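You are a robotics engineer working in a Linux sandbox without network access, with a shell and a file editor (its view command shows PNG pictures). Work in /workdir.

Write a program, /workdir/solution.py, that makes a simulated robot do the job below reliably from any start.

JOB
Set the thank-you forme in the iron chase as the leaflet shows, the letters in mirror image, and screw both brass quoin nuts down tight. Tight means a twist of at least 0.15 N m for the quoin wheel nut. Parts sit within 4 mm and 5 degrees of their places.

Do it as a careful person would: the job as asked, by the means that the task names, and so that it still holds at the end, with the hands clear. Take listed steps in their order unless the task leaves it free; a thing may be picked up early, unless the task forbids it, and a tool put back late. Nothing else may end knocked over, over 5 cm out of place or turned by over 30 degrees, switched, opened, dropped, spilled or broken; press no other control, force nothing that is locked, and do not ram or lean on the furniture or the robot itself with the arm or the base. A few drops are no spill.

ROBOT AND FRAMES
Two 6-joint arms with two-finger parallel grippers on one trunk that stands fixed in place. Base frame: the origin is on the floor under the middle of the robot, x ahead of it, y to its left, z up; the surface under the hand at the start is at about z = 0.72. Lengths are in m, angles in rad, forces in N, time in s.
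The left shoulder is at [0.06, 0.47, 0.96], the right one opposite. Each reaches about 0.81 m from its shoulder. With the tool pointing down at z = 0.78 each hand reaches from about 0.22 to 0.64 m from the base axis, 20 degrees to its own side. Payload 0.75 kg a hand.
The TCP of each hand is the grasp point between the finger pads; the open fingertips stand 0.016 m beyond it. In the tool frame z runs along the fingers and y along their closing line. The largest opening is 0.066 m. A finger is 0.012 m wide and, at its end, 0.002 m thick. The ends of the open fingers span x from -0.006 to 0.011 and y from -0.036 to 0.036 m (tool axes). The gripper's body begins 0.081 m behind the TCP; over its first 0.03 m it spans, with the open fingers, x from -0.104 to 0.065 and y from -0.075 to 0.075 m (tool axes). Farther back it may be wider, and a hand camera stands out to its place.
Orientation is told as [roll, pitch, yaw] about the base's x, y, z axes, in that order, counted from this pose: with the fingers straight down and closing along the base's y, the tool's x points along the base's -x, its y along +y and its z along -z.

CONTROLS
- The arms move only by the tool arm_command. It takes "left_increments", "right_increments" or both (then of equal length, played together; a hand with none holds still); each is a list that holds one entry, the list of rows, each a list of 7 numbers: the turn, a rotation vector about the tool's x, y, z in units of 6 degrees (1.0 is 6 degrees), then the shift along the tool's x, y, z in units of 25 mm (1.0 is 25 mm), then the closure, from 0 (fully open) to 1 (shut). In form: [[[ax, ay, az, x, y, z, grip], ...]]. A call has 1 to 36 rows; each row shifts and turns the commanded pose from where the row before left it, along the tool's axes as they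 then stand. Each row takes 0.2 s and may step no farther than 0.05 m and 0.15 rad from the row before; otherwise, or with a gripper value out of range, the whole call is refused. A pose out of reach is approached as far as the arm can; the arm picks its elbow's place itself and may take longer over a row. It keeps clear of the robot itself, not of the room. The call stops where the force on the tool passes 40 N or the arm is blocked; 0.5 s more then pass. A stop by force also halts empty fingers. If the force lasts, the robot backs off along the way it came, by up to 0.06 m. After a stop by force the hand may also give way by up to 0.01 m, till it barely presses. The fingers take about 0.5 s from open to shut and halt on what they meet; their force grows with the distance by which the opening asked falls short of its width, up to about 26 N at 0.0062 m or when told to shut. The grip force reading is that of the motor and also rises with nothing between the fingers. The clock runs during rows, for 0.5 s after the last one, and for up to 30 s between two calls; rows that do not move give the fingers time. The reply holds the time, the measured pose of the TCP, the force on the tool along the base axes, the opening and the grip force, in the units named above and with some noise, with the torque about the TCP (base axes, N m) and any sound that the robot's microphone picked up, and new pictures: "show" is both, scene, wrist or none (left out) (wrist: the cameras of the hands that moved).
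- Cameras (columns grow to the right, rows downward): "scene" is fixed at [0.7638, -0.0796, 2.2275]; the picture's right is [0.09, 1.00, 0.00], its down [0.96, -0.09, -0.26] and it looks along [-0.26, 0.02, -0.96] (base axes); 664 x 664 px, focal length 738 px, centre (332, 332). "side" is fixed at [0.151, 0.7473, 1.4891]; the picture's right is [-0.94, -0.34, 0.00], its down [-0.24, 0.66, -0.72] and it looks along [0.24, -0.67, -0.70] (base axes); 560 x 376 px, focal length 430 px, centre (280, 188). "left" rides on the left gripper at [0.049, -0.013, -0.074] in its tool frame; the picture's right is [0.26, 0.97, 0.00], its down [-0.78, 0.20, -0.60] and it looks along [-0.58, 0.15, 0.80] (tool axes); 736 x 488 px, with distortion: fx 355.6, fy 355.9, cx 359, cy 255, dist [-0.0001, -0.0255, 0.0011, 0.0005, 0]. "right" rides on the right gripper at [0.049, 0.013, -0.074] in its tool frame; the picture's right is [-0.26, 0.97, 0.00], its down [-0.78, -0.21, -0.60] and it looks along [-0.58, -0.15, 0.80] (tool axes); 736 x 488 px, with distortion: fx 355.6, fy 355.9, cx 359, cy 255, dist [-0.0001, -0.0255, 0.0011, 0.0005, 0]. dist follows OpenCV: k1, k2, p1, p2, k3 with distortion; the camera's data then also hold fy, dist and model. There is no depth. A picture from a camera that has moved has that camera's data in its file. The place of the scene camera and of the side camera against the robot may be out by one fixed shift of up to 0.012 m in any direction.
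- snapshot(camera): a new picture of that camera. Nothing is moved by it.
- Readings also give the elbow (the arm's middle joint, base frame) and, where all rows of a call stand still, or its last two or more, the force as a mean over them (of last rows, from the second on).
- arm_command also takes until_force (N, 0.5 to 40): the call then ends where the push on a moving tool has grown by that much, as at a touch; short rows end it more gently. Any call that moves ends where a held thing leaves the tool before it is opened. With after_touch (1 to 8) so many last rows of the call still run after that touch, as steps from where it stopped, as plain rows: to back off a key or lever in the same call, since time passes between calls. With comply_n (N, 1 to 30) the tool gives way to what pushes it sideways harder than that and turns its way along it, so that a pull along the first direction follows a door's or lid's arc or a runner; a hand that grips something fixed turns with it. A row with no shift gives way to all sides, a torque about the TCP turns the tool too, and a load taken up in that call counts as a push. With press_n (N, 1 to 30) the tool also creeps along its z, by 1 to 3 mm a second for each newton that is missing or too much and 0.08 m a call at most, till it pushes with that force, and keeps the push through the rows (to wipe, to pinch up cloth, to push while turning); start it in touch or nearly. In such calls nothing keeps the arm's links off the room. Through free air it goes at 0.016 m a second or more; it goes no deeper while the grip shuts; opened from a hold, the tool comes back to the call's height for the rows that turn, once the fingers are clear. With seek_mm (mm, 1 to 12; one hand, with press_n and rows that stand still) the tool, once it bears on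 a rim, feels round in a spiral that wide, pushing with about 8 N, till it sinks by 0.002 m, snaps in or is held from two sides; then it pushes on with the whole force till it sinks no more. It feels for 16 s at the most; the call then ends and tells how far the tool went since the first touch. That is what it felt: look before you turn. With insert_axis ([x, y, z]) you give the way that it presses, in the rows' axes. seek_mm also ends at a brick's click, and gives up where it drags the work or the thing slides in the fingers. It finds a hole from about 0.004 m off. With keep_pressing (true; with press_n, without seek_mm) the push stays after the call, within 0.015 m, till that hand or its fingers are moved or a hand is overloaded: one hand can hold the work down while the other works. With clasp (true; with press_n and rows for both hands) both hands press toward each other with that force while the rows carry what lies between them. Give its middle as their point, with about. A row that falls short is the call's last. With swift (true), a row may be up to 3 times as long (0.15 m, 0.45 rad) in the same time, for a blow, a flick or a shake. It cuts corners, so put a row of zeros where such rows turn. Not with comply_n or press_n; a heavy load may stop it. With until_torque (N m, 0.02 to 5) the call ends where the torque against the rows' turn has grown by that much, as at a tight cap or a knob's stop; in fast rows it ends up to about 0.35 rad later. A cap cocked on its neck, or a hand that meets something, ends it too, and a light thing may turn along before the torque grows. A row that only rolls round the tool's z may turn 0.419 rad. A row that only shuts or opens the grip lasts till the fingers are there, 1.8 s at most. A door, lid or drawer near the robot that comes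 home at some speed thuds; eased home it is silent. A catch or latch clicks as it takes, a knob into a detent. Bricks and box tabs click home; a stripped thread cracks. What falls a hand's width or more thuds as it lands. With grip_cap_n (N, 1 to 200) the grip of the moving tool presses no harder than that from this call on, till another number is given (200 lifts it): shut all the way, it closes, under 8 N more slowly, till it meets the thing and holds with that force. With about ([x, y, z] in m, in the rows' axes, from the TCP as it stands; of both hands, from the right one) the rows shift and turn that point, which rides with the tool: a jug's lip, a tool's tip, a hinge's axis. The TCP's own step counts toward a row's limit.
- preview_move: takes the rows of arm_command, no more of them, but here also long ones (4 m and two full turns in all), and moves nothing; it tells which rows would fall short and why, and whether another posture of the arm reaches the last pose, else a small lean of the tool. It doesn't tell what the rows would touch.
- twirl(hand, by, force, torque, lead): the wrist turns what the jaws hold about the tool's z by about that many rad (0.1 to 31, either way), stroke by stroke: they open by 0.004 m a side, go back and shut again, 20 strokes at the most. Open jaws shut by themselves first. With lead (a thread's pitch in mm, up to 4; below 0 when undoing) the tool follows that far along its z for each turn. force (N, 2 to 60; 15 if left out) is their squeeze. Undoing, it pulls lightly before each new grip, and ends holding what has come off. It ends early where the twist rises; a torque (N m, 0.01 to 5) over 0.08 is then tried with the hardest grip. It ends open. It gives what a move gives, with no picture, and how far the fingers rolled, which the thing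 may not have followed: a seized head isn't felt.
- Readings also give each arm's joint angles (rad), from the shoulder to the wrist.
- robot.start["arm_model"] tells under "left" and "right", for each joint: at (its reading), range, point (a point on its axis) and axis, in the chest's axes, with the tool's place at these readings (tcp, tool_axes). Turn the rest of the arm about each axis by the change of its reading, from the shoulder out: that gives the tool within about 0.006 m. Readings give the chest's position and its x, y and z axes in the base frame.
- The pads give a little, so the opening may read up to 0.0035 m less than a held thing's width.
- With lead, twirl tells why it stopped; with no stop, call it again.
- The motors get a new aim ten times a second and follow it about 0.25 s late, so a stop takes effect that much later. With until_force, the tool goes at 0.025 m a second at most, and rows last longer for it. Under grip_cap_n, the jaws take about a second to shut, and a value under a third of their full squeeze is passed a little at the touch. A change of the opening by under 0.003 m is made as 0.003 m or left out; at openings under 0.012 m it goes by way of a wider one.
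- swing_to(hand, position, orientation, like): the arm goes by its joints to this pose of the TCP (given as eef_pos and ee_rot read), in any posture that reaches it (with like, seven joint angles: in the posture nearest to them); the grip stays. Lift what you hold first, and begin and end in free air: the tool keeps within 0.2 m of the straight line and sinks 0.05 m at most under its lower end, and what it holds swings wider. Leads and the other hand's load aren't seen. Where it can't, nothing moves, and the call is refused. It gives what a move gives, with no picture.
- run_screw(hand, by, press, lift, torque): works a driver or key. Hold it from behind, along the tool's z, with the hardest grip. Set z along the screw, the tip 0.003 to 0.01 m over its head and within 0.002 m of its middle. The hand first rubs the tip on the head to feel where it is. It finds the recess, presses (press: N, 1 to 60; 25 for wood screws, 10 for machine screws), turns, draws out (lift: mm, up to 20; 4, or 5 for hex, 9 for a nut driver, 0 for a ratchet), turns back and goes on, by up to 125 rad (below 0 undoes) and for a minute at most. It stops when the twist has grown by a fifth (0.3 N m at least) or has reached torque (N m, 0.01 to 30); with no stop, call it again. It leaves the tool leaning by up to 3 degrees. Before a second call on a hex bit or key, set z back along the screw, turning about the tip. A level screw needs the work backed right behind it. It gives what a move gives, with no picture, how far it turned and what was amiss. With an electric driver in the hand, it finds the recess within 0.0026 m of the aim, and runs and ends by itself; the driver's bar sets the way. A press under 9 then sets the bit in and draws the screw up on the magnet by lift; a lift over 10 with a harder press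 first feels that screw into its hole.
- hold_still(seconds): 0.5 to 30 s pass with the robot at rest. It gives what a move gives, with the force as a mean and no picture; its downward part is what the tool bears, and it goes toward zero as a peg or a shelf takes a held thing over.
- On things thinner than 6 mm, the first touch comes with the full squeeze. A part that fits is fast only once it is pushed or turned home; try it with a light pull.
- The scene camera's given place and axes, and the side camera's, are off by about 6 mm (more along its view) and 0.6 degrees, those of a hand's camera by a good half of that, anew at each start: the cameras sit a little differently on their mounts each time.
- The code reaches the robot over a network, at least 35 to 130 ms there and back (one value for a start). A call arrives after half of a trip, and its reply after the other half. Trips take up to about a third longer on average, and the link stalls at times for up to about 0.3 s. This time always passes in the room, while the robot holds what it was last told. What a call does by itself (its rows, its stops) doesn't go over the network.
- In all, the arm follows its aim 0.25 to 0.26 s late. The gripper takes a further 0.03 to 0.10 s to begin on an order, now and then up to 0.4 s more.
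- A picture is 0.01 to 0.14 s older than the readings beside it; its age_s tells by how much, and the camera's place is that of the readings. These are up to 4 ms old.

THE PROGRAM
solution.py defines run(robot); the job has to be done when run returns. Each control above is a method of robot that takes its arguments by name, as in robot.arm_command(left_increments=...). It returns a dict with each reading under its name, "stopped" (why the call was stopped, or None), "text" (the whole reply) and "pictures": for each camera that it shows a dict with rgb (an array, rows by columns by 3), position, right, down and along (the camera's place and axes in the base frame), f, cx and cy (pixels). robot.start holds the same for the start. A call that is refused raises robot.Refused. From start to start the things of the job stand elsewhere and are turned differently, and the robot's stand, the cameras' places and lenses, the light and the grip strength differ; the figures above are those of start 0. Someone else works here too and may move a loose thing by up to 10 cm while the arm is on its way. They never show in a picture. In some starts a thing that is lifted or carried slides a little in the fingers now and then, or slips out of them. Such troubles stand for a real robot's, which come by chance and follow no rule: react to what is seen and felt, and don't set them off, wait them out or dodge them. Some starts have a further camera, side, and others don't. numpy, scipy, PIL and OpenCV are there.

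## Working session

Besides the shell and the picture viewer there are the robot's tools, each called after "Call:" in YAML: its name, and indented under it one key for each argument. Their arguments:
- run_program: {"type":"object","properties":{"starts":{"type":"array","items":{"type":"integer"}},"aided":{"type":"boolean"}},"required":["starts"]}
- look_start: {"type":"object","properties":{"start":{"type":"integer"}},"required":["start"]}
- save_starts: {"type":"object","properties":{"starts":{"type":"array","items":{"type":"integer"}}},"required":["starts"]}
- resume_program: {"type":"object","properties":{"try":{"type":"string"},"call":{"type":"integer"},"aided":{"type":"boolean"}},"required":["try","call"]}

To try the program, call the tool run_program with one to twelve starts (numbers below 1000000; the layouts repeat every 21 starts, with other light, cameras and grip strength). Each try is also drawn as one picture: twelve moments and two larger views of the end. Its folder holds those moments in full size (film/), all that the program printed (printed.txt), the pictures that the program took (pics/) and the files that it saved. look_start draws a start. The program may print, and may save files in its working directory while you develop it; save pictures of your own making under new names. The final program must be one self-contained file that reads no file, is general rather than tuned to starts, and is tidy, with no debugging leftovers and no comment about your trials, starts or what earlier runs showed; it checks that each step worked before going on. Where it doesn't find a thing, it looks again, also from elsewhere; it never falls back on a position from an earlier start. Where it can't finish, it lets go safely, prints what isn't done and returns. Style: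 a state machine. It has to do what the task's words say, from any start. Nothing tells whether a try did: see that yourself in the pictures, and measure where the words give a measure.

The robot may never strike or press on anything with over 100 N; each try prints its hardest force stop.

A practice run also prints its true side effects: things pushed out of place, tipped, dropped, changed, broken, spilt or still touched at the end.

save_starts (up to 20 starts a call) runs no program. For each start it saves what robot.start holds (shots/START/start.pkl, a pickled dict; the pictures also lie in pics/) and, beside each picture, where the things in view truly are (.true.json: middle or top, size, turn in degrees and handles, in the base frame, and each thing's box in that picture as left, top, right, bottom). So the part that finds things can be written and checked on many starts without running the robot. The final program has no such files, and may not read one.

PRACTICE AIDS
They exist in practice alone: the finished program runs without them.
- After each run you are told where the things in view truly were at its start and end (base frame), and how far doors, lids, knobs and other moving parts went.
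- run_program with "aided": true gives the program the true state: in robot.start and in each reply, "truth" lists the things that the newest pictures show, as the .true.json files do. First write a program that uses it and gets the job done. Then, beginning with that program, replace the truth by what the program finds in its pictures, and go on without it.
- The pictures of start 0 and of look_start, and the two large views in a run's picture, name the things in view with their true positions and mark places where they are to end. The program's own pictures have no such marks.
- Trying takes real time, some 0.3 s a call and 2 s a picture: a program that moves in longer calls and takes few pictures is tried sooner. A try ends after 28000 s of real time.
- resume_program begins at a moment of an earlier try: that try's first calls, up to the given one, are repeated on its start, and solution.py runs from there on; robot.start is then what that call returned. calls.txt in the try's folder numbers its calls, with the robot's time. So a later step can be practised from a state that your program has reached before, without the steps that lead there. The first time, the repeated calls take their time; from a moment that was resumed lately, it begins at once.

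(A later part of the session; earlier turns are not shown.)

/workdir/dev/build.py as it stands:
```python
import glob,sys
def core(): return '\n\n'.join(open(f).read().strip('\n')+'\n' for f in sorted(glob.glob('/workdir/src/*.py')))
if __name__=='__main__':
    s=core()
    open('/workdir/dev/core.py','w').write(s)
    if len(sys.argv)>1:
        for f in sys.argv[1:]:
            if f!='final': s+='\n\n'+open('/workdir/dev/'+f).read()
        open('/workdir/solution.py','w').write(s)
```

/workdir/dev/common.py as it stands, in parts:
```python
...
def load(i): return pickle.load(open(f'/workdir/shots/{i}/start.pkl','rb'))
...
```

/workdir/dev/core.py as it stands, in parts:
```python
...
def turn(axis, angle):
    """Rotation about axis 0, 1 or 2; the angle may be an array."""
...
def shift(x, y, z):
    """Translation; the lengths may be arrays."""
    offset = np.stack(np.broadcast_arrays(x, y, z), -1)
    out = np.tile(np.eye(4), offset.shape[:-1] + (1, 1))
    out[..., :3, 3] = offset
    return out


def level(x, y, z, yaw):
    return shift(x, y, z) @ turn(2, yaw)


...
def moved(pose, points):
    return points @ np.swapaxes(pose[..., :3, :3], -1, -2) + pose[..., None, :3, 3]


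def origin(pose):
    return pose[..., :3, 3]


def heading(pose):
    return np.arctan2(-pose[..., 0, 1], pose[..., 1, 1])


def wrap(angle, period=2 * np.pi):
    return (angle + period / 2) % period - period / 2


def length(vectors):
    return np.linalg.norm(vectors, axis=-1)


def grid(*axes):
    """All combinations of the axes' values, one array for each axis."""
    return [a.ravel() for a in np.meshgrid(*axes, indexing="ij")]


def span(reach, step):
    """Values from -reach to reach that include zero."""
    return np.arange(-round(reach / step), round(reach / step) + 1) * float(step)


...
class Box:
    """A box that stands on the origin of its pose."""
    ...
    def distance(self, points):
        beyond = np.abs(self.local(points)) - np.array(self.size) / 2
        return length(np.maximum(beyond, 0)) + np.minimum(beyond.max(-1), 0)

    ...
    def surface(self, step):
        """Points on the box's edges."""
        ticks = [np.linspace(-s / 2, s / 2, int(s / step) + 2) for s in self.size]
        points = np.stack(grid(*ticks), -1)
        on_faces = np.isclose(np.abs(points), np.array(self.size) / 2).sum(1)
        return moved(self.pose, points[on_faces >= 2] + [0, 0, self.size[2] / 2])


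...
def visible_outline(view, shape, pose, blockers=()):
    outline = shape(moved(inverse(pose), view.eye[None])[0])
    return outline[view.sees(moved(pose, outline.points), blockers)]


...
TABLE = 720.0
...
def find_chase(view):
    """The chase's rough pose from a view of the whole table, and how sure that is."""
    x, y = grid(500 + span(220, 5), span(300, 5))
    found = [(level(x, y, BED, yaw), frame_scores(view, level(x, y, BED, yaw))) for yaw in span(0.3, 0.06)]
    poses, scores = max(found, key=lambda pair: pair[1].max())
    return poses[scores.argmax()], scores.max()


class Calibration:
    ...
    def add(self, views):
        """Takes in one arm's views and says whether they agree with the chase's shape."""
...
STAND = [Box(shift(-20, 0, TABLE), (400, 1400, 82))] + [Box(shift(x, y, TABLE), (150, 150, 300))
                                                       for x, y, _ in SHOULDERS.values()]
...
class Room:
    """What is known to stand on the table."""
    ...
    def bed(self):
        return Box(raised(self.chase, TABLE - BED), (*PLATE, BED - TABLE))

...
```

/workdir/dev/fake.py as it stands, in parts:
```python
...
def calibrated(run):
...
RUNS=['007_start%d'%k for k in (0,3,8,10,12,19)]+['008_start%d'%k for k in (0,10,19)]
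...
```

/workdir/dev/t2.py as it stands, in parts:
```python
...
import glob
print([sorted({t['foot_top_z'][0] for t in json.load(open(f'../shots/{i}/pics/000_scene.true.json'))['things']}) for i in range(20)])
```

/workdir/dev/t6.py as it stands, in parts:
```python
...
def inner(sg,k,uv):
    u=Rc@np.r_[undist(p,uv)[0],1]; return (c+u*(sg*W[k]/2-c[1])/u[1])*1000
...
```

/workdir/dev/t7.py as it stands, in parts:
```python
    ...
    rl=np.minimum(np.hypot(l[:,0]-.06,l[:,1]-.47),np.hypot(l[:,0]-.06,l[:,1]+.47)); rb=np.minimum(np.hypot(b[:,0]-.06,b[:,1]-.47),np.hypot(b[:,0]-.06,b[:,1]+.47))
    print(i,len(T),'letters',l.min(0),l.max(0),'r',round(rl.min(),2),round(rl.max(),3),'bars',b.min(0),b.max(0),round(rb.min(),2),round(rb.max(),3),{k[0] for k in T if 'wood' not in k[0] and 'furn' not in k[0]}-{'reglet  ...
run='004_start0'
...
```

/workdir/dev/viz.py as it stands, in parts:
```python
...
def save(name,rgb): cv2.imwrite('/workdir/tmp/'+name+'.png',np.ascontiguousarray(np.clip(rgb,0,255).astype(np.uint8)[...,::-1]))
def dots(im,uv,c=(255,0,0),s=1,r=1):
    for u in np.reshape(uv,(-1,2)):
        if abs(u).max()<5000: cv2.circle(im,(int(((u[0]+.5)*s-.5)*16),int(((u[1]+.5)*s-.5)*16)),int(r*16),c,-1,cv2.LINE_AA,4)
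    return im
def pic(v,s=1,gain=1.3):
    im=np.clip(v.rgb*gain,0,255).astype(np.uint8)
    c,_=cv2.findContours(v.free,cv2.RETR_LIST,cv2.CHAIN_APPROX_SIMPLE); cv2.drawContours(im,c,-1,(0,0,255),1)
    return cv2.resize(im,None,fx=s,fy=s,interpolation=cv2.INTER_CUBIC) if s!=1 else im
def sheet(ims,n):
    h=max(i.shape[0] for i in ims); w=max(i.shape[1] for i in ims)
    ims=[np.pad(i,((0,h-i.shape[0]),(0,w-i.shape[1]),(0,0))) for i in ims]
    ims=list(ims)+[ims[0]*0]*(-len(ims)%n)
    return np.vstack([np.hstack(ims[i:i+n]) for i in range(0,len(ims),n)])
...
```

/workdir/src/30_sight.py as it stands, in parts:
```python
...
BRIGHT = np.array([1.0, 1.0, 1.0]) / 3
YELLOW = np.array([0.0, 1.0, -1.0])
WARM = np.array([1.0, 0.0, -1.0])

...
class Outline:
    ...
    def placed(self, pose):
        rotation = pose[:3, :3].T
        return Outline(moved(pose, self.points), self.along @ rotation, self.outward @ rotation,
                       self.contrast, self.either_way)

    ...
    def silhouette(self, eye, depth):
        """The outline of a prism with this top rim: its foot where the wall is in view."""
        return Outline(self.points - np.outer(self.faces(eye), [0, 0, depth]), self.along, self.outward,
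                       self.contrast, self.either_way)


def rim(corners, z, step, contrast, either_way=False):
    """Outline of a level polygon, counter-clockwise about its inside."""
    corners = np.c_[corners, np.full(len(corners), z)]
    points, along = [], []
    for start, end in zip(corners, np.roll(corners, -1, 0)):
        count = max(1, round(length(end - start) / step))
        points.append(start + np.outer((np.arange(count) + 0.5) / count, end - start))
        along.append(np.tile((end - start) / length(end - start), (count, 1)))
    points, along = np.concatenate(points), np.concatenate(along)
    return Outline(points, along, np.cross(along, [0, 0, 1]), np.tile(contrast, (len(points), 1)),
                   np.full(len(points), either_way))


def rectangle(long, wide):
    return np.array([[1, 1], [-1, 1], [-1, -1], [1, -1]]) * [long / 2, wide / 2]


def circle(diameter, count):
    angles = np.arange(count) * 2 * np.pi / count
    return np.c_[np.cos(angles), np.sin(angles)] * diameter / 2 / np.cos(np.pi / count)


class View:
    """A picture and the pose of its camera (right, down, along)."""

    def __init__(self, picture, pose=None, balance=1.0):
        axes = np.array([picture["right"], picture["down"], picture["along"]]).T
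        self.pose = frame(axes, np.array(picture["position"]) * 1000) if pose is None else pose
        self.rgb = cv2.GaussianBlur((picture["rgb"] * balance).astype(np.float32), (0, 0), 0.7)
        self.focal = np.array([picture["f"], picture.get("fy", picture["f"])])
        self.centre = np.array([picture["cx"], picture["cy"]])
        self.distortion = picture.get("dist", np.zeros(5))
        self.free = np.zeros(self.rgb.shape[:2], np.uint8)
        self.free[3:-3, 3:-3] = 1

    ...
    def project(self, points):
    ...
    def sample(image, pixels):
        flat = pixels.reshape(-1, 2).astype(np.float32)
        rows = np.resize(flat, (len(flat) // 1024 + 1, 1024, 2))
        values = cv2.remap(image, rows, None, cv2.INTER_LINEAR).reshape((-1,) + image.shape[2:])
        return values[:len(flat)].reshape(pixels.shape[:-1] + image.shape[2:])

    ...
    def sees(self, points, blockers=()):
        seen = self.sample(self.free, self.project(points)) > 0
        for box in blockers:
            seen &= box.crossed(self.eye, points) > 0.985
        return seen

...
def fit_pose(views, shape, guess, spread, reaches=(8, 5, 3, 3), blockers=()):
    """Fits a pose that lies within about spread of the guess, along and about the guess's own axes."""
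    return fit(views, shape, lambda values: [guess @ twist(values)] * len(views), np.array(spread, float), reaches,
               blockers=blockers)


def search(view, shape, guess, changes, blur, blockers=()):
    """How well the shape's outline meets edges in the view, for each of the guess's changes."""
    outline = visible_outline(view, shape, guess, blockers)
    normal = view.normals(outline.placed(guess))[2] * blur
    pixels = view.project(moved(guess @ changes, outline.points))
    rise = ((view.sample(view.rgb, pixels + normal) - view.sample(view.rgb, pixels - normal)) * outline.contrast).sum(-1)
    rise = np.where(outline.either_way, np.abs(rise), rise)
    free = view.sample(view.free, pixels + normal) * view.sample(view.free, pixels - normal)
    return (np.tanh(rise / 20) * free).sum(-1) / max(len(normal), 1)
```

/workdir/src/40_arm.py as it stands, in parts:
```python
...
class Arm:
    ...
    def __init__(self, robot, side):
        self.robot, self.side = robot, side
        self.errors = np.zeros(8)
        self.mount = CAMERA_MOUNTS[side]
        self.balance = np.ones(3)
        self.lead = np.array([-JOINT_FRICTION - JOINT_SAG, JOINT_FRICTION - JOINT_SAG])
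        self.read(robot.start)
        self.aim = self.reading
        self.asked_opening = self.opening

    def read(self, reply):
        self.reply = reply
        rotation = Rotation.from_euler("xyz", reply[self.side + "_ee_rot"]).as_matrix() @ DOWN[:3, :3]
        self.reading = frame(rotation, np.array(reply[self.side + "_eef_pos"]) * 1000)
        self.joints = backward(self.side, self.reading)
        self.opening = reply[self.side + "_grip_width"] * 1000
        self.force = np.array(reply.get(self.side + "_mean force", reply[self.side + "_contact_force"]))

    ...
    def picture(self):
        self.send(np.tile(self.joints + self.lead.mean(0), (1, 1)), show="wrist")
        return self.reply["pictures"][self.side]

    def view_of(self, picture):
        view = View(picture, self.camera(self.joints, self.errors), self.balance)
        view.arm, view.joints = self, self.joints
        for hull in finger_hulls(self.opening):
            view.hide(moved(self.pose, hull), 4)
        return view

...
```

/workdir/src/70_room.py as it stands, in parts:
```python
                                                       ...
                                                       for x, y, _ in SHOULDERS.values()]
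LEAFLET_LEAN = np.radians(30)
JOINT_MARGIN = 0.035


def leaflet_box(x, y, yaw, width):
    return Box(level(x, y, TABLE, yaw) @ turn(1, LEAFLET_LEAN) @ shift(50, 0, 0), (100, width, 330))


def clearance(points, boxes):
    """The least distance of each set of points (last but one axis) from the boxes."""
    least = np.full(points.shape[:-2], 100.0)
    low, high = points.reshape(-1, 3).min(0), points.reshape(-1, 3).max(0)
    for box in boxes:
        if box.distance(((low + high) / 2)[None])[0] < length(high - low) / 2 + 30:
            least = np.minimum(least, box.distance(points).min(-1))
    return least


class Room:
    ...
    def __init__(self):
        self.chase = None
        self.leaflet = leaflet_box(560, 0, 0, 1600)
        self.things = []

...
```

View /workdir/tmp/a.png

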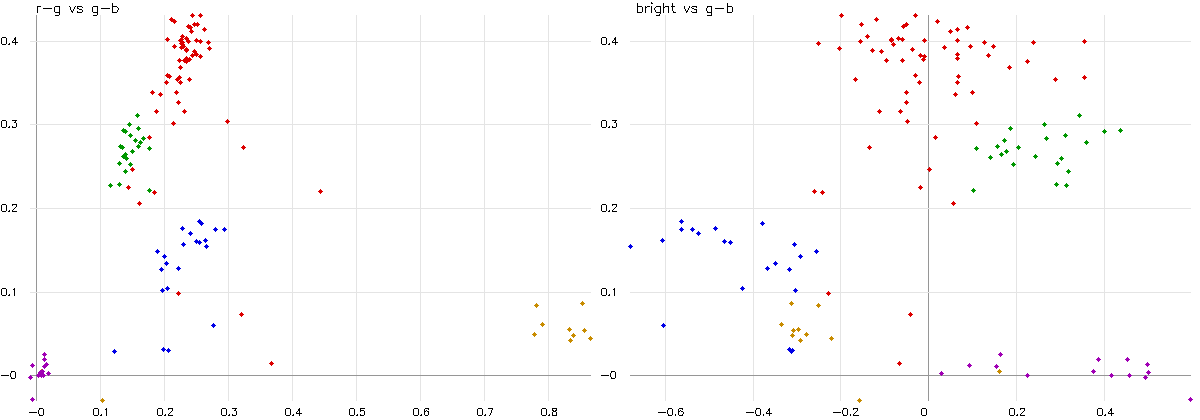

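View /workdir/tmp/b.png

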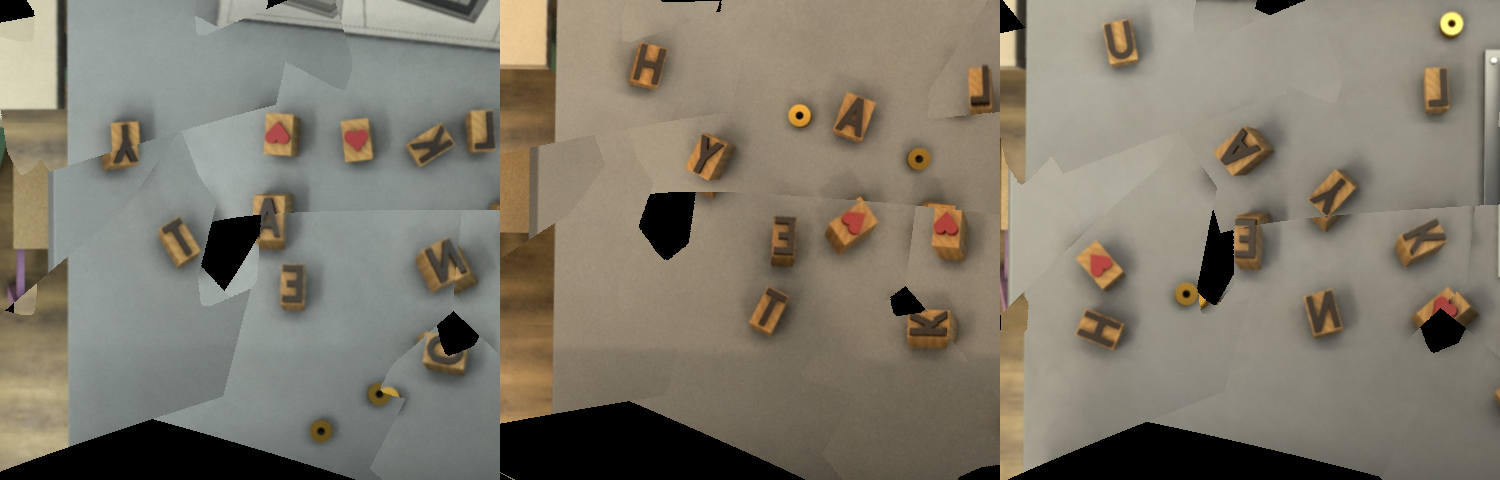

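```bash
cd /workdir; python - <<'EOF'
f='src/30_sight.py'
s=open(f).read(); i=s.index('def search(')
s=s[:i]+'''def edge_scores(view, outline, poses, aside):
    """How well an outline meets edges in the view at each of the poses, by the colours so far to its sides."""
    outside, inside = (view.project(moved(poses, outline.points + way * outline.outward)) for way in (aside, -aside))
    rise = ((view.sample(view.rgb, outside) - view.sample(view.rgb, inside)) * outline.contrast).sum(-1)
    rise = np.where(outline.either_way, np.abs(rise), rise)
    return (np.tanh(rise / 20) * view.sample(view.free, outside) * view.sample(view.free, inside)).mean(-1)
'''
s=s.replace('WARM = np.array([1.0, 0.0, -1.0])','RED = np.array([1.0, -1.25, 0.25])')
s=s.replace('''    corners = np.c_[corners, np.full(len(corners), z)]
''','''    corners = np.c_[corners, np.full(len(corners), z)]
    corners = corners[length(corners - np.roll(corners, 1, 0)) > 0]
''')
s=s.replace('def __init__(self, picture, pose=None, balance=1.0):','def __init__(self, picture, pose=None):').replace('(picture["rgb"] * balance).astype(np.float32)','picture["rgb"].astype(np.float32)')
open(f,'w').write(s)
f='src/40_arm.py'
s=open(f).read().replace('        self.balance = np.ones(3)\n','').replace(', self.balance)',')'); open(f,'w').write(s)
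EOF
cat > src/60_parts.py <<'EOF'
# --------------------------------------------------------------- the parts

def mirrored(half):
    return np.r_[half, np.multiply(half, [-1, 1])[::-1]]


def half_turned(half):
    return np.r_[half, np.negative(half)]


def quartered(quarter):
    return mirrored(np.r_[quarter, np.multiply(quarter, [1, -1])[::-1]])


# For each block its width, then its face's outline and holes as seen from above: (right, up), clockwise.
GLYPHS = {
    "T": (25, mirrored([(10.5, 19), (10.5, 12.4), (3.25, 12.4), (3.25, -19)])),
    "H": (30, quartered([(6.5, 3.25), (6.5, 19), (13, 19)])),
    "A": (32, mirrored([(3.6, 19), (14.2, -19), (7.4, -19), (5, -10.3)]), mirrored([(0, 6.5), (3.3, -4.8)])),
    "N": (30, half_turned([(-13, 19), (-6.5, 19), (-6.5, -5.3), (5.8, 19), (13, 19)])),
    "K": (27, [(-11.5, 19), (-4.2, 19), (5, 3.3), (5, 19), (11.5, 19), (11.5, -19), (5, -19), (5, -3.3), (1.6, -3.3),
               (-4.4, -19), (-11.5, -19), (-2.4, 3.4)]),
    "Y": (28, mirrored([(0, 6.2), (5, 19), (12.2, 19), (3.25, -2.3), (3.25, -19)])),
    "O": (31, quartered([(0, 18.6), (7.2, 16.6), (11.9, 11.4), (13.6, 0)]),
          quartered([(0, 12), (3.9, 10.9), (6, 8.4), (7.1, 0)])),
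    "U": (29, mirrored([(0, -12), (3.4, -11), (5.3, -8.8), (6, -5.5), (6, 19), (12.5, 19), (12.5, -6), (11.1, -12.3),
                        (6.6, -16.9), (0, -18.7)])),
    "heart": (28, mirrored([(0, 6.3), (2.3, 8.9), (5.7, 9.9), (9.3, 8.8), (11.6, 5.9), (12, 2.8), (10.7, -0.3),
                            (0, -12.8)])),
    "E": (25, [(-10.5, 19), (10.5, 19), (10.5, -19), (-10.5, -19), (-10.5, -12.5), (4, -12.5), (4, -3.2), (-8, -3.2),
               (-8, 3.2), (4, 3.2), (4, 12.5), (-10.5, 12.5)]),
    "L": (24, [(3.5, 19), (10, 19), (10, -19), (-10, -19), (-10, -12.5), (3.5, -12.5)]),
}
STENCIL_STEP = 0.5
QUOIN_HOLE = 9.4
NUT_HOLE = 8.4


def stencil_of(*layers):
    """A picture (rows along x) of polygons, each painted with its value over the ones before."""
    half = int(max(length(np.array(polygon)).max() for polygon, _ in layers) / STENCIL_STEP) + 4
    image = np.zeros((2 * half + 1, 2 * half + 1), np.float32)
    for polygon, value in layers:
        cv2.fillPoly(image, [np.round((polygon[:, ::-1] / STENCIL_STEP + half) * 16).astype(np.int32)], value, shift=4)
    return image


class Kind:
    """A kind of part: its size and edges, and a stencil that is 1 where it has its tint and -1 where it has not.

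    A tint is the logarithm of red over green and of green over blue, less the table's; without one, dark counts.
    """

    def __init__(self, name, size, period, rims, tint, stencil, stencil_z):
        self.name, self.size, self.period, self.rims = name, size, period, rims
        self.tint, self.stencil, self.stencil_z = tint, stencil, stencil_z
        stride = max(2, len(stencil) // 60)
        rows, columns = (axis * stride for axis in np.nonzero(stencil[::stride, ::stride]))
        self.spots = np.c_[(np.c_[rows, columns] - len(stencil) // 2) * STENCIL_STEP, np.full(len(rows), stencil_z)]
        self.tinted = stencil[rows, columns] > 0

    def shape(self, eye):
        outlines = [outline.silhouette(eye, depth) for outline, depth in self.rims]
        return sum(outlines[1:], outlines[0])

    def kernel(self, yaw, step):
        """The stencil, turned and coarsened, with weights that sum to 1 on the tint and to -1 off it."""
        middle, half = len(self.stencil) // 2, int(len(self.stencil) * STENCIL_STEP / step / 2) + 1
        warp = cv2.getRotationMatrix2D((middle, middle), np.degrees(yaw), STENCIL_STEP / step) + [0, 0, half - middle]
        kernel = cv2.warpAffine(cv2.blur(self.stencil, (3, 3)), warp, (2 * half + 1, 2 * half + 1))
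        on, off = np.maximum(kernel, 0), np.maximum(-kernel, 0)
        return on / on.sum() - off / off.sum()


def block_kind(name, width, face, *holes):
    face, *holes = (np.array(polygon, float)[::-1, ::-1] * [1, -1] for polygon in (face, *holes))
    rims = [(rim(polygon, 23, 2, YELLOW), 3) for polygon in [face] + [hole[::-1] for hole in holes]]
    stencil = stencil_of((rectangle(42, width), 1), (face, -1), *((hole, 1) for hole in holes))
    return Kind(name, (42, width, 23), np.pi if name in "HNO" else 2 * np.pi, rims, (0.235, 0.39), stencil, 22)


def bar_kind(name, long, wide, tint, contrast):
    stencil = stencil_of((rectangle(long + 24, wide + 24), -1), (rectangle(long + 8, wide + 8), 0),
                         (rectangle(long, wide), 1))
    return Kind(name, (long, wide, 14), np.pi, [(rim(rectangle(long, wide), 14, 3, -contrast), 14)], tint, stencil, 7)


BLOCKS = {name: block_kind(name, *glyph) for name, glyph in GLYPHS.items()}
WIDE = bar_kind("wide furniture", 144, 27, (0.145, 0.27), YELLOW)
NARROW = bar_kind("narrow furniture", 150, 16, (0.23, 0.14), RED)
REGLET = bar_kind("reglet", 144, 12, (0.8, 0.05), RED)
QUOIN = Kind("quoin", (176, 26, 14), np.pi,
             [(rim(rectangle(176, 26), 14, 3, BRIGHT, True), 0), (rim(circle(QUOIN_HOLE, 24), 14, 2, BRIGHT), 0)], None,
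             stencil_of((circle(24, 16), -1), (circle(13, 16), 0), (circle(8, 16), 1)), 14)
NUT = Kind("nut", (24, 24, 8), 0,
           [(rim(circle(24, 32), 8, 3, -YELLOW), 8), (rim(circle(NUT_HOLE, 16), 8, 2, YELLOW), 0)], (0.18, 0.6),
           stencil_of((circle(44, 16), -1), (circle(32, 16), 0), (circle(23, 16), 1), (circle(11, 16), -1)), 7)
KINDS = [*BLOCKS.values(), WIDE, NARROW, REGLET, QUOIN, NUT]


@dataclass(eq=False)
class Thing:
    kind: Kind
    pose: np.ndarray
    score: float = 0.0

    @property
    def box(self):
        return Box(self.pose, self.kind.size)

    def overlaps(self, other):
        """Whether the two cannot both be where they are taken to be."""
        def reaches(one, two):
            spine = np.outer(np.linspace(-0.5, 0.5, 21), [one.kind.size[0] - one.kind.size[1], 0, 0]) + [0, 0, 4]
            return two.box.distance(moved(one.pose, spine)).min() < one.kind.size[1] / 4
        return reaches(self, other) or reaches(other, self)


class Spotter:
    """Finds the parts that lie on the table in one view."""
    STEP = 2.0

    def __init__(self, view, blockers):
        self.view, self.blockers = view, blockers
        x, y = np.meshgrid(np.arange(150, 820, self.STEP), np.arange(-760, 720, self.STEP), indexing="ij")
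        coarse = np.stack([x, y, np.full_like(x, TABLE + 10)], -1)[::8, ::8]
        clear = self.clear(coarse.reshape(-1, 3)).reshape(coarse.shape[:2])
        left, top, wide, high = (8 * value for value in cv2.boundingRect(clear.astype(np.uint8)))
        self.points = np.stack([x, y, np.zeros_like(x)], -1)[top:top + high + 1, left:left + wide + 1]
        middle = clear & (np.abs(coarse[..., 1]) < 490)
        self.table = np.median(np.log(view.colours(coarse[middle if middle.sum() > 40 else clear]) + 10), 0)
        self.maps = {}

    def clear(self, points):
        """Whether these points are in view, near enough and seen steeply enough."""
        way = self.view.eye - points
        return self.view.sees(points, self.blockers) & (length(way) < 480) & (way[:, 2] > 0.6 * length(way))

    def tone(self, kind, points):
        """How far the colours at these points have the kind's tint, from 0 to 1."""
        colours = np.log(self.view.colours(points) + 10) - self.table
        if kind.tint is None:
            return np.clip(-colours.mean(-1) / 0.9, 0, 1)
        ratio = (colours[..., 0] - colours[..., 1] + 1j * (colours[..., 1] - colours[..., 2])) / complex(*kind.tint)
        return np.minimum(np.abs(ratio), 1) * np.exp(-(np.angle(ratio) / 0.4) ** 2)

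    def candidates(self, kind):
        """Rough poses at which the kind's stencil fits."""
        if kind.tint not in self.maps:
            points = self.points.reshape(-1, 3) + [0, 0, TABLE + kind.stencil_z]
            tone = np.where(self.clear(points), self.tone(kind, points), 0.2 if kind.tint else 0.0)
            self.maps[kind.tint] = tone.reshape(self.points.shape[:2]).astype(np.float32)
        tone = self.maps[kind.tint]
        if (tone > 0.5).sum() < 5:
            return []
        yaws = [0.0] if kind in (QUOIN, NUT) else np.arange(0, kind.period - 0.01, np.pi / min(kind.size[0] // 2.3, 45))
        scores = np.array([cv2.filter2D(tone, -1, kind.kernel(yaw, self.STEP), borderType=cv2.BORDER_CONSTANT)
                           for yaw in yaws])
        best = scores.max(0)
        peaks = np.argwhere((best == ndimage.maximum_filter(best, 17)) & (best > 0.3))
        return [Thing(kind, level(*self.points[i, j, :2], TABLE, yaws[scores[:, i, j].argmax()]), best[i, j])
                for i, j in peaks]

    def check(self, rough):
        """The thing with its edges fitted and a score from 0 to 1 for how well it matches."""
        kind, pose = rough.kind, rough.pose
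        if kind is QUOIN:
            poses = pose @ turn(2, span(np.pi / 2, 0.015))
            pose = poses[edge_scores(self.view, kind.rims[0][0], poses, 1.5).argmax()]
        spread = [3 if kind is QUOIN else kind.size[0] / 12, 3, 0, 0, 0, 0.08 if kind.period else 0]
        found = fit_pose([self.view], kind.shape, pose, spread, (7, 5, 4), self.blockers)
        spots = moved(found.pose, kind.spots)
        clear, tone = self.clear(spots), self.tone(kind, spots)
        on, off = clear & kind.tinted, clear & ~kind.tinted
        in_view = self.clear(moved(found.pose, kind.rims[0][0].points)).mean()
        if min(in_view, on.sum() / kind.tinted.sum()) < (0.55 if kind.size[0] > 100 else 0.85) or not off.any():
            return Thing(kind, found.pose)
        return Thing(kind, found.pose, (tone[on].mean() - tone[off].mean()) * found.share * (0.6 + 0.4 * in_view))

    def things(self, least=0.3):
        rough = [thing for kind in KINDS for thing in self.candidates(kind)]
        rough = [thing for thing in rough if not any(
            other.kind.tint == thing.kind.tint and other.score > thing.score + 0.15
            and length(origin(other.pose - thing.pose)) < 25 for other in rough)]
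        kept = []
        for thing in sorted(map(self.check, rough), key=lambda thing: -thing.score):
            if thing.score > least and not any(thing.overlaps(other) for other in kept):
                kept.append(thing)
        return kept
EOF
cat > src/65_leaflet.py <<'EOF'
# ------------------------------------------------------------- the leaflet

LEAFLET = (305.0, 420.0)
LEAFLET_LEAN = np.radians(30)
LEAFLET_FACE = turn(1, LEAFLET_LEAN - np.pi / 2)
TILTED_PANEL = np.array([(48, 42), (-36, 54), (-48, -45), (38, -66)])
PANELS = [TILTED_PANEL + middle for middle in ((202, 140), (198, 5), (198, -130), (57, 140), (74, 4))]
PANELS.append(rectangle(105, 122) + (72, -137))
LEAFLET_PRINT = sum((rim(panel, 0, 20, BRIGHT) for panel in PANELS[1:]), rim(PANELS[0], 0, 20, BRIGHT)).placed(LEAFLET_FACE)


def find_leaflet(view):
    """The pose of the middle of the leaflet's foot, by its six dark pictures, and how sure that is."""
    def best(poses, aside):
        scores = edge_scores(view, LEAFLET_PRINT, poses, aside)
        return poses[scores.argmax()], scores.max()

    x, y = grid(700 + span(168, 12), span(480, 12))
    pose, _ = max((best(level(x, y, TABLE, yaw), 10) for yaw in span(0.56, 0.07)), key=lambda pair: pair[1])
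    x, y, yaw = grid(span(14, 2), span(14, 2), span(0.07, 0.01))
    return best(pose @ level(x, y, 0, yaw), 4)


def leaflet_box(foot, width=LEAFLET[1] + 30):
    """The room that the leaflet and its stand take, with some to spare."""
    return Box(foot @ turn(1, LEAFLET_LEAN) @ shift(94, 0, -10), (200, width, LEAFLET[0] + 30))
EOF
python - <<'EOF'
f='/workdir/src/70_room.py'
s=open(f).read(); i=s.index('def leaflet_box'); j=s.index('def clearance')
s=(s[:i]+s[j:]).replace('LEAFLET_LEAN = np.radians(30)\n','').replace('leaflet_box(560, 0, 0, 1600)','leaflet_box(shift(560, 0, TABLE), 1600)'); open(f,'w').write(s)
EOF
cd dev; python build.py; cat > t17.py <<'EOF'
from fake import *
from viz import *
from common import load
import time
ims=[]
for i in list(range(20))+[22,25,31,40]:
    v=View(load(i)['pictures']['scene']); t=time.time(); T,s=find_leaflet(v); print(i,np.round(origin(T)[:2]),round(heading(T),2),round(s,2),end=' | ')
    im=dots(pic(v),v.project(moved(T,LEAFLET_PRINT.points)),r=1); c=np.clip(v.project(moved(T@LEAFLET_FACE,np.array([[150.,0,0]])))[0].astype(int),115,664-115)
    ims.append(im[c[1]-115:c[1]+115,c[0]-115:c[0]+115])
print(time.time()-t); save('a',sheet(ims,6))
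EOF
python t17.py
```

```text
0 [662. 178.] -0.12 0.76 | 1 [675. 184.] -0.24 0.83 | 2 [718.  82.] -0.02 0.82 | 3 [765. 276.] -0.09 0.83 | 4 [676.  68.] 0.08 0.76 | 5 [743. 225.] -0.2 0.81 | 6 [692. 300.] -0.06 0.79 | 7 [672. 197.] -0.25 0.8 | 8 [745.  98.] -0.05 0.81 | 9 [681. 233.] 0.12 0.8 | 10 [759.  44.] -0.12 0.81 | 11 [690. 254.] 0.2 0.8 | 12 [679. 222.] -0.16 0.8 | 13 [742. 188.] 0.03 0.76 | 14 [648. 170.] 0.01 0.84 | 15 [720. 212.] 0.1 0.77 | 16 [686. 110.] 0.03 0.79 | 17 [652. 132.] -0.27 0.83 | 18 [698. 198.] -0.3 0.85 | 19 [734. 246.] -0.04 0.79 | 22 [676. 186.] -0.24 0.88 | 25 [666. 102.] 0.08 0.77 | 31 [737.  44.] -0.12 0.77 | 40 [708. 234.] -0.06 0.78 | 1.1463727951049805
```

View /workdir/tmp/a.png

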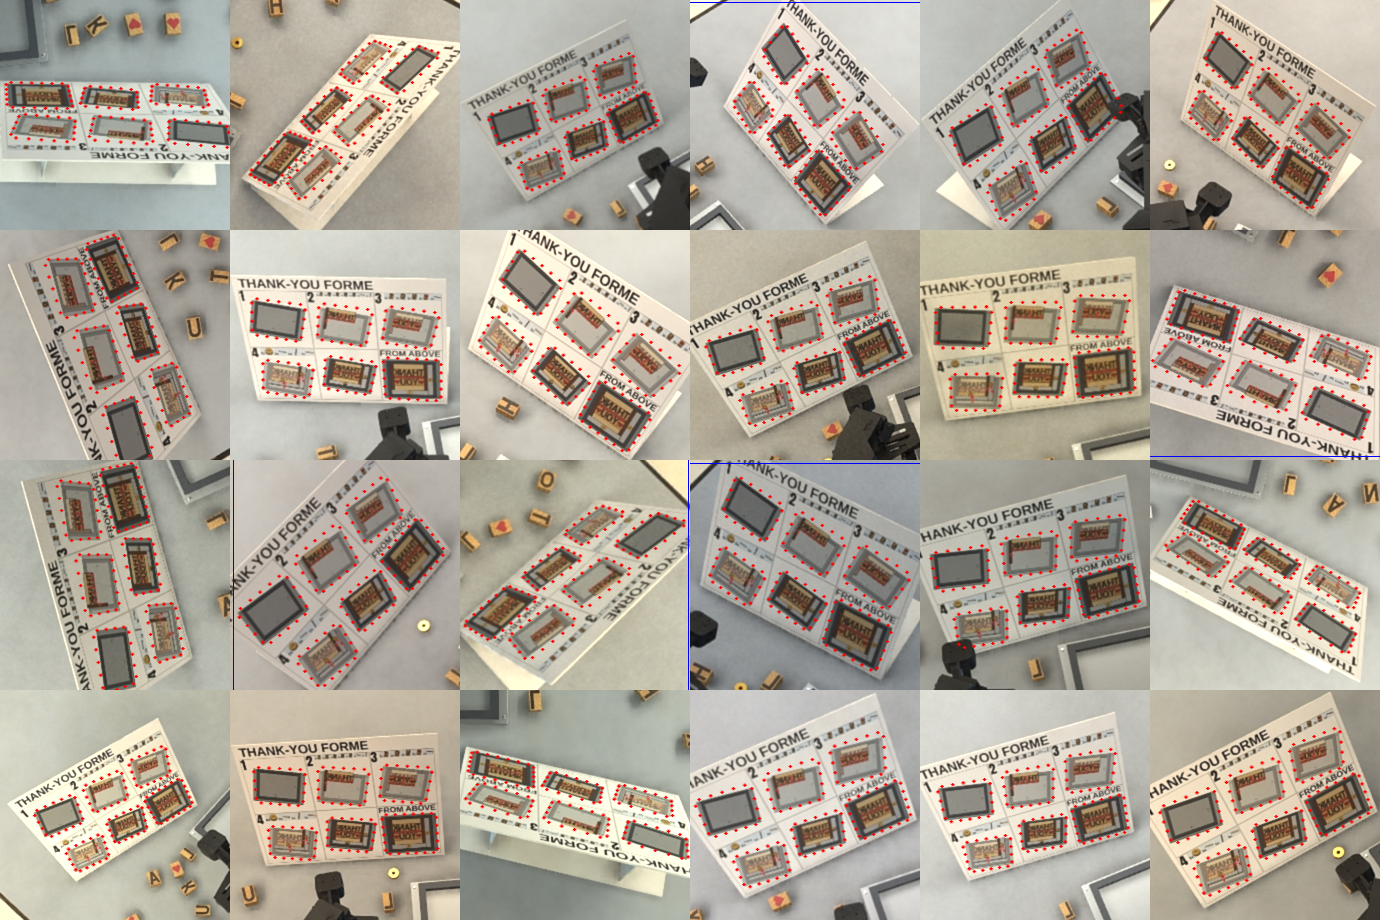

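```bash
cd /workdir/dev; cat >> fake.py <<'EOF'
def kind_of(name):
    if 'letter' in name: return BLOCKS[name.split()[2].upper()]
    return {'wood heart':BLOCKS['heart'],'wide furni':WIDE,'narrow fur':NARROW,'reglet str':REGLET,'quoin bar':QUOIN}.get(name[:10],NUT)
def true_things(truth):
    out=[]
    for t in truth:
        k=kind_of(t['name']); sz=t['size']; out.append(Thing(k,level(*np.array(t['centre'][:2])*1000,t['foot_top_z'][0]*1000,np.radians(t['yaw']+(90 if sz[1]>sz[0] else 0)))))
    return out
def room_of(scene,T):
    room=Room(); room.chase=T; r,_=find_chase(scene); room.leaflet=leaflet_box(shift(*origin(T-r))@find_leaflet(scene)[0]); return room
def draw(v,things,s=1):
    import viz
    im=viz.pic(v,s)
    for t in things:
        viz.dots(im,v.project(moved(t.pose,visible_outline(v,t.kind.shape,t.pose).points)),(0,255,0),s,.8)
        cv2.putText(im,f'{t.kind.name[:3]}{t.score:.2f}',tuple((v.project(origin(t.pose))*s+[8,-12]).astype(int).tolist()),0,.45,(255,255,0))
    return im
EOF
cat > t18.py <<'EOF'
from fake import *
from viz import *
import time,sys
from multiprocessing import Pool
cv2.setNumThreads(1)
def job(r):
    A,views,scene,T=calibrated(r); room=room_of(scene,T); out=[]; ims=[]
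    V=views(lambda t:t!='chase')
    for v in V:
        t0=time.time(); sp=Spotter(v,STAND+[room.leaflet,room.bed()]); L=sp.things(.12); dt=time.time()-t0
        tr=true_things(v.truth) if v.truth else []
        for t in L:
            near=[u for u in tr if length(origin(u.pose-t.pose)[:2])<(25 if t.kind.size[0]>100 else 14)]
            ok=None if not near else near[0].kind is t.kind and abs(wrap(heading(near[0].pose)-heading(t.pose),t.kind.period))<.1
            out.append((r,v.n,t.kind.name,t.score,ok,origin(t.pose)[:2],dt))
        for u in tr:
            if sp.clear(u.box.surface(8)).all() and not any(length(origin(u.pose-t.pose)[:2])<20 for t in L): out.append((r,v.n,u.kind.name,0,'miss',origin(u.pose)[:2],dt))
    return out
if __name__=='__main__':
    R=sum(Pool(2).map(job,RUNS),[]); pickle.dump(R,open('../tmp/det.pkl','wb'))
    print('time',np.mean([r[6] for r in R]),max(r[6] for r in R))
    for k in KINDS:
        f=lambda ok:np.sort([r[3] for r in R if r[2]==k.name and r[4]==ok and (r[0][2]=='7')])
        g=f(True); print(k.name[:6],'ok',len(g),np.round(g[:4],2),np.round(np.median(g),2) if len(g) else '','wrong',np.round(f(False),2),'unk',np.histogram(f(None),[0,.2,.3,.4,.5,.6,1])[0],'miss',[(r[0][9:],r[1]) for r in R if r[2]==k.name and r[4]=='miss'])
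EOF
export OMP_NUM_THREADS=1 OPENBLAS_NUM_THREADS=1; time python t18.py
```

```text
multiprocessing.pool.RemoteTraceback: 
"""
Traceback (most recent call last):
  File "/workdir/dev/t18.py", line 8, in job
    V=views(lambda t:t!='chase')
  File "/workdir/dev/fake.py", line 35, in views
    d=unpack(cs[n][2]); A[s].read(d); v=A[s].view_of(d['pictures'][s]); v.tag=t; v.truth=d.get('truth'); v.n=n; out.append(v)
                                                     ~~~~~~~~~~~~~^^^
KeyError: 'left'
"""

The above exception was the direct cause of the following exception:

Traceback (most recent call last):
  File "/workdir/dev/t18.py", line 20, in <module>
    R=sum(Pool(2).map(job,RUNS),[]); pickle.dump(R,open('../tmp/det.pkl','wb'))
          ~~~~~~~~~~~^^^^^^^^^^
KeyError: 'left'

real	3m32.703s
user	5m28.921s
sys	0m2.692s
```

```bash
cd /workdir/dev; sed -i "s/t!='chase')/t not in('chase','ramp'))/" t18.py; export OMP_NUM_THREADS=1 OPENBLAS_NUM_THREADS=1; time python t18.py
```

```text
time 2.4133309319381313 5.215190887451172
T ok 8 [0.43 0.45 0.48 0.52] 0.53 wrong [0.18 0.19 0.2  0.26 0.26 0.26 0.26 0.3  0.36 0.37 0.38 0.4  0.41 0.42
 0.43 0.45] unk [6 1 4 0 0 0] miss []
H ok 16 [0.23 0.32 0.33 0.34] 0.39 wrong [] unk [0 0 0 0 0 0] miss []
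A ok 19 [0.33 0.33 0.35 0.38] 0.46 wrong [] unk [1 1 0 0 0 0] miss []
N ok 21 [0.26 0.27 0.28 0.31] 0.35 wrong [] unk [0 0 0 0 0 0] miss []
K ok 17 [0.31 0.31 0.31 0.35] 0.41 wrong [] unk [0 0 0 0 0 0] miss [('0', 31)]
Y ok 19 [0.35 0.37 0.41 0.42] 0.49 wrong [0.23] unk [0 0 0 0 0 0] miss []
O ok 19 [0.45 0.46 0.47 0.48] 0.55 wrong [] unk [0 0 0 0 0 0] miss []
U ok 19 [0.39 0.39 0.42 0.44] 0.51 wrong [] unk [3 0 0 0 0 0] miss []
heart ok 37 [0.44 0.54 0.55 0.55] 0.72 wrong [0.16] unk [1 0 0 0 0 0] miss []
E ok 0 []  wrong [] unk [1 7 6 1 0 0] miss []
L ok 0 []  wrong [0.18 0.38] unk [152  52   2   1   1   0] miss []
wide f ok 37 [0.33 0.33 0.36 0.39] 0.77 wrong [] unk [23 11  3  2  0  1] miss []
narrow ok 39 [0.22 0.36 0.37 0.38] 0.64 wrong [] unk [1 0 0 1 0 0] miss []
reglet ok 20 [0.47 0.52 0.6  0.68] 0.82 wrong [] unk [0 2 0 0 0 0] miss [('3', 61)]
quoin ok 18 [0.69 0.72 0.73 0.74] 0.81 wrong [0.12 0.14 0.18] unk [66  9  0  0  1  6] miss []
nut ok 0 []  wrong [] unk [ 0  1  0  0  3 33] miss []
real	4m24.880s
user	8m6.863s
sys	0m3.396s
```

```bash
cd /workdir/dev; cat > t19.py <<'EOF'
from fake import *
from viz import *
import sys
R=pickle.load(open('../tmp/det.pkl','rb'))
sel=[r for r in R if r[0][2]=='7' and eval(sys.argv[1])]
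ims=[]; seen=set()
for run in RUNS:
    ns=[r[1] for r in sel if r[0]==run][:int(sys.argv[2])]
    if not ns: continue
    A,views,scene,T=calibrated(run); room=room_of(scene,T)
    for v in views(lambda t:t not in('chase','ramp')):
        if v.n in ns and len(ims)<9: ims.append(draw(v,Spotter(v,STAND+[room.leaflet,room.bed()]).things(.12),.62))
save('a',sheet(ims,3))
EOF
python t19.py "(r[4]==False and r[3]>.35) or (r[4] is None and r[2] in ('L','wide furniture') and r[3]>.33)" 2
```

```text
(no output)
```

View /workdir/tmp/a.png

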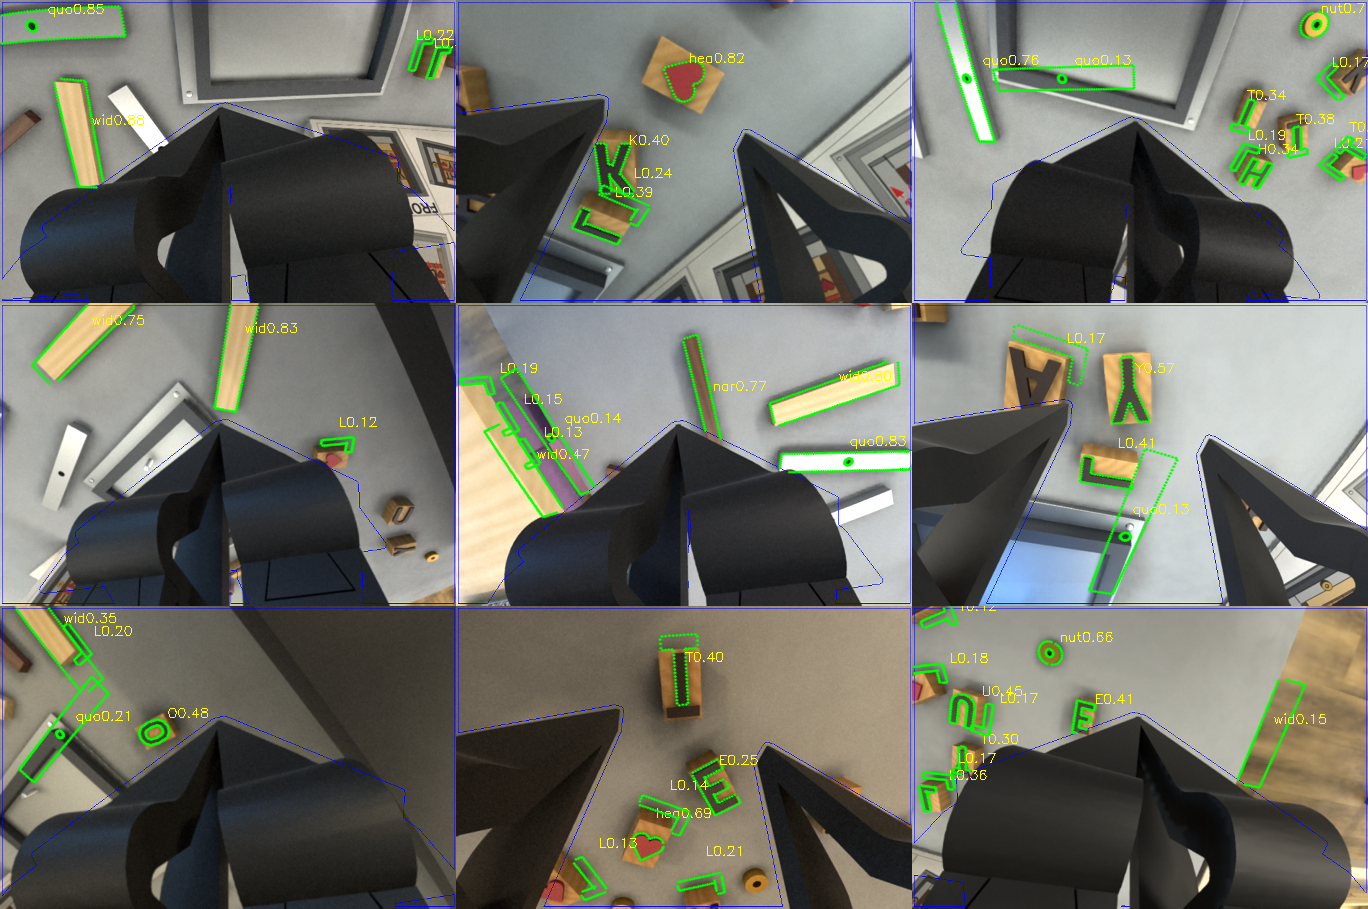

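```bash
cd /workdir; python - <<'EOF'
f='src/60_parts.py'
s=open(f).read(); i=s.index('class Spotter')
s=s[:i]+'''class Spotter:
    """Finds the parts that lie on the table in one view."""
    STEP = 2.0

    def __init__(self, view, blockers):
        self.view, self.blockers = view, blockers
        x, y = np.meshgrid(np.arange(150, 820, 4 * self.STEP), np.arange(-760, 720, 4 * self.STEP), indexing="ij")
        points = np.stack([x, y, np.full_like(x, TABLE + 14)], -1)
        clear = self.clear(points.reshape(-1, 3)).reshape(x.shape)
        middle = clear & (np.abs(y) < 490)
        self.table = np.median(np.log(view.colours(points[middle if middle.sum() > 40 else y == 0]) + 10), 0)
        left, top, wide, high = cv2.boundingRect(clear.astype(np.uint8))
        steps = np.moveaxis(np.mgrid[:4 * high + 1, :4 * wide + 1, :1], 0, -1)[:, :, 0]
        self.points = points[top, left] * [1, 1, 0] + self.STEP * steps
        self.open = self.clear(self.points.reshape(-1, 3) + [0, 0, TABLE + 14]).reshape(steps.shape[:2])
        self.maps = {}

    def clear(self, points):
        """Whether these points are in view, near enough and seen steeply enough."""
        way = self.view.eye - points
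        return self.view.sees(points, self.blockers) & (length(way) < 450) & (way[:, 2] > 0.65 * length(way))

    def shades(self, points):
        """The tints (as complex numbers) and the lightness at these points."""
        red, green, blue = np.moveaxis(np.log(self.view.colours(points) + 10) - self.table, -1, 0)
        return red - green + 1j * (green - blue), green

    def tone(self, kind, points):
        """How far the colours at these points have the kind's tint, from 0 to 1; on a block, 0 is ink."""
        tints, lightness = self.shades(points)
        dark = np.clip(-lightness / 0.8, 0, 1)
        if kind.tint is None:
            return dark
        ratio = tints / complex(*kind.tint)
        tinted = np.minimum(np.abs(ratio), 1) * np.exp(-(np.angle(ratio) / 0.4) ** 2)
        return 0.5 + (tinted - dark * (1 - tinted) ** 0.5) / 2 if kind.name in BLOCKS else tinted

    def candidates(self, kind):
        """Rough poses at which the kind's stencil fits."""
        if kind.tint not in self.maps:
            tone = self.tone(kind, self.points + [0, 0, TABLE + kind.stencil_z])
            unknown = 0.5 if kind.name in BLOCKS else 0.2
            self.maps[kind.tint] = np.where(self.open, tone, unknown).astype(np.float32)
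        tone = self.maps[kind.tint]
        if (tone > 0.7).sum() < 4:
            return []
        yaws = [0.0] if kind in (QUOIN, NUT) else np.arange(0, kind.period - 0.01, np.pi / min(kind.size[0] // 2.3, 45))
        scores = np.array([cv2.filter2D(tone, -1, kind.kernel(yaw, self.STEP)) for yaw in yaws])
        best = scores.max(0)
        peaks = np.argwhere((best == ndimage.maximum_filter(best, 13)) & (best > 0.35))
        return [Thing(kind, level(*self.points[i, j, :2], TABLE, yaws[scores[:, i, j].argmax()]), best[i, j])
                for i, j in peaks]

    def on_bare_table(self, thing):
        ring = moved(thing.pose, rim(rectangle(*np.add(thing.kind.size[:2], 16)), 0, 4, BRIGHT).points)
        tints, lightness = self.shades(ring[self.view.sees(ring, self.blockers + [thing.box])])
        return ((np.abs(tints) < 0.17) & (lightness > -0.9)).sum() / max(len(tints), 1)

    def check(self, rough):
        """The thing with its edges fitted and a score from 0 to 1 for how well it matches."""
        kind, pose = rough.kind, rough.pose
        if kind is QUOIN:
            poses = pose @ turn(2, span(np.pi / 2, 0.015))
            pose = poses[edge_scores(self.view, kind.rims[0][0], poses, 1.5).argmax()]
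        spread = [3 if kind is QUOIN else kind.size[0] / 12, 3, 0, 0, 0, 0.08 if kind.period else 0]
        found = fit_pose([self.view], kind.shape, pose, spread, (7, 5, 4), self.blockers)
        thing, spots = Thing(kind, found.pose), moved(found.pose, kind.spots)
        clear, tone = self.clear(spots), self.tone(kind, spots)
        on, off = clear & kind.tinted, clear & ~kind.tinted
        in_view = self.clear(moved(found.pose, kind.rims[0][0].points)).mean()
        if min(in_view, on.sum() / kind.tinted.sum()) > (0.55 if kind.size[0] > 100 else 0.85) and off.any():
            thing.score = ((tone[on].mean() - tone[off].mean()) * found.share * (0.6 + 0.4 * in_view)
                           * min(1, self.on_bare_table(thing) / 0.7))
        return thing

    def things(self, least=0.35):
        rough = [thing for kind in KINDS for thing in self.candidates(kind)]
        rough = [thing for thing in rough if not any(
            other.kind.tint == thing.kind.tint and other.score > thing.score + 0.12
            and length(origin(other.pose - thing.pose)) < 25 for other in rough)]
        kept = []
        for thing in sorted(map(self.check, rough), key=lambda thing: -thing.score):
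            if thing.score > least and not any(thing.overlaps(other) for other in kept):
                kept.append(thing)
        return kept
'''
s=s.replace('''        rows, columns = (axis * stride for axis in np.nonzero(stencil[::stride, ::stride]))
''','''        inner = np.abs(cv2.blur(stencil, (3, 3))) > 0.99
        rows, columns = (axis * stride for axis in np.nonzero(inner[::stride, ::stride]))
''')
open(f,'w').write(s)
EOF
cd dev; python build.py; export OMP_NUM_THREADS=1 OPENBLAS_NUM_THREADS=1; time python t18.py
```

```text
time 1.8939432262004108 3.5500411987304688
T ok 14 [0.45 0.49 0.56 0.61] 0.68 wrong [0.25 0.26 0.31 0.31 0.37] unk [0 1 1 0 0 0] miss []
H ok 15 [0.3  0.35 0.38 0.39] 0.46 wrong [] unk [0 0 0 0 0 0] miss []
A ok 16 [0.4  0.41 0.41 0.5 ] 0.55 wrong [] unk [1 0 0 0 0 0] miss [('3', 25), ('3', 118)]
N ok 22 [0.24 0.32 0.35 0.36] 0.43 wrong [] unk [0 0 0 0 0 0] miss []
K ok 17 [0.32 0.34 0.35 0.35] 0.59 wrong [] unk [0 0 0 0 0 0] miss []
Y ok 14 [0.47 0.53 0.61 0.61] 0.67 wrong [] unk [0 0 0 0 0 0] miss []
O ok 19 [0.45 0.53 0.56 0.6 ] 0.71 wrong [] unk [0 0 0 0 0 0] miss []
U ok 18 [0.4  0.42 0.5  0.51] 0.67 wrong [] unk [0 0 0 0 0 0] miss []
heart ok 32 [0.53 0.59 0.6  0.61] 0.78 wrong [0.16 0.16] unk [1 0 0 0 0 0] miss []
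E ok 0 []  wrong [] unk [0 1 6 5 1 0] miss []
L ok 0 []  wrong [0.24] unk [40  4  2  4  3  1] miss []
wide f ok 38 [0.23 0.29 0.37 0.4 ] 0.77 wrong [] unk [ 5 10  1  0  0  1] miss []
narrow ok 40 [0.23 0.3  0.3  0.36] 0.62 wrong [] unk [1 0 0 0 0 0] miss []
reglet ok 20 [0.47 0.51 0.53 0.65] 0.82 wrong [] unk [0 0 0 0 0 0] miss [('3', 61)]
quoin ok 16 [0.74 0.81 0.83 0.85] 0.89 wrong [0.12 0.12 0.12 0.12 0.13 0.13 0.14 0.15 0.15 0.17 0.17 0.18 0.18 0.18
 0.19 0.22] unk [64 12  0  0  0  6] miss []
nut ok 0 []  wrong [] unk [ 0  1  0  0  2 29] miss []
real	3m30.984s
user	6m38.809s
sys	0m3.042s
```

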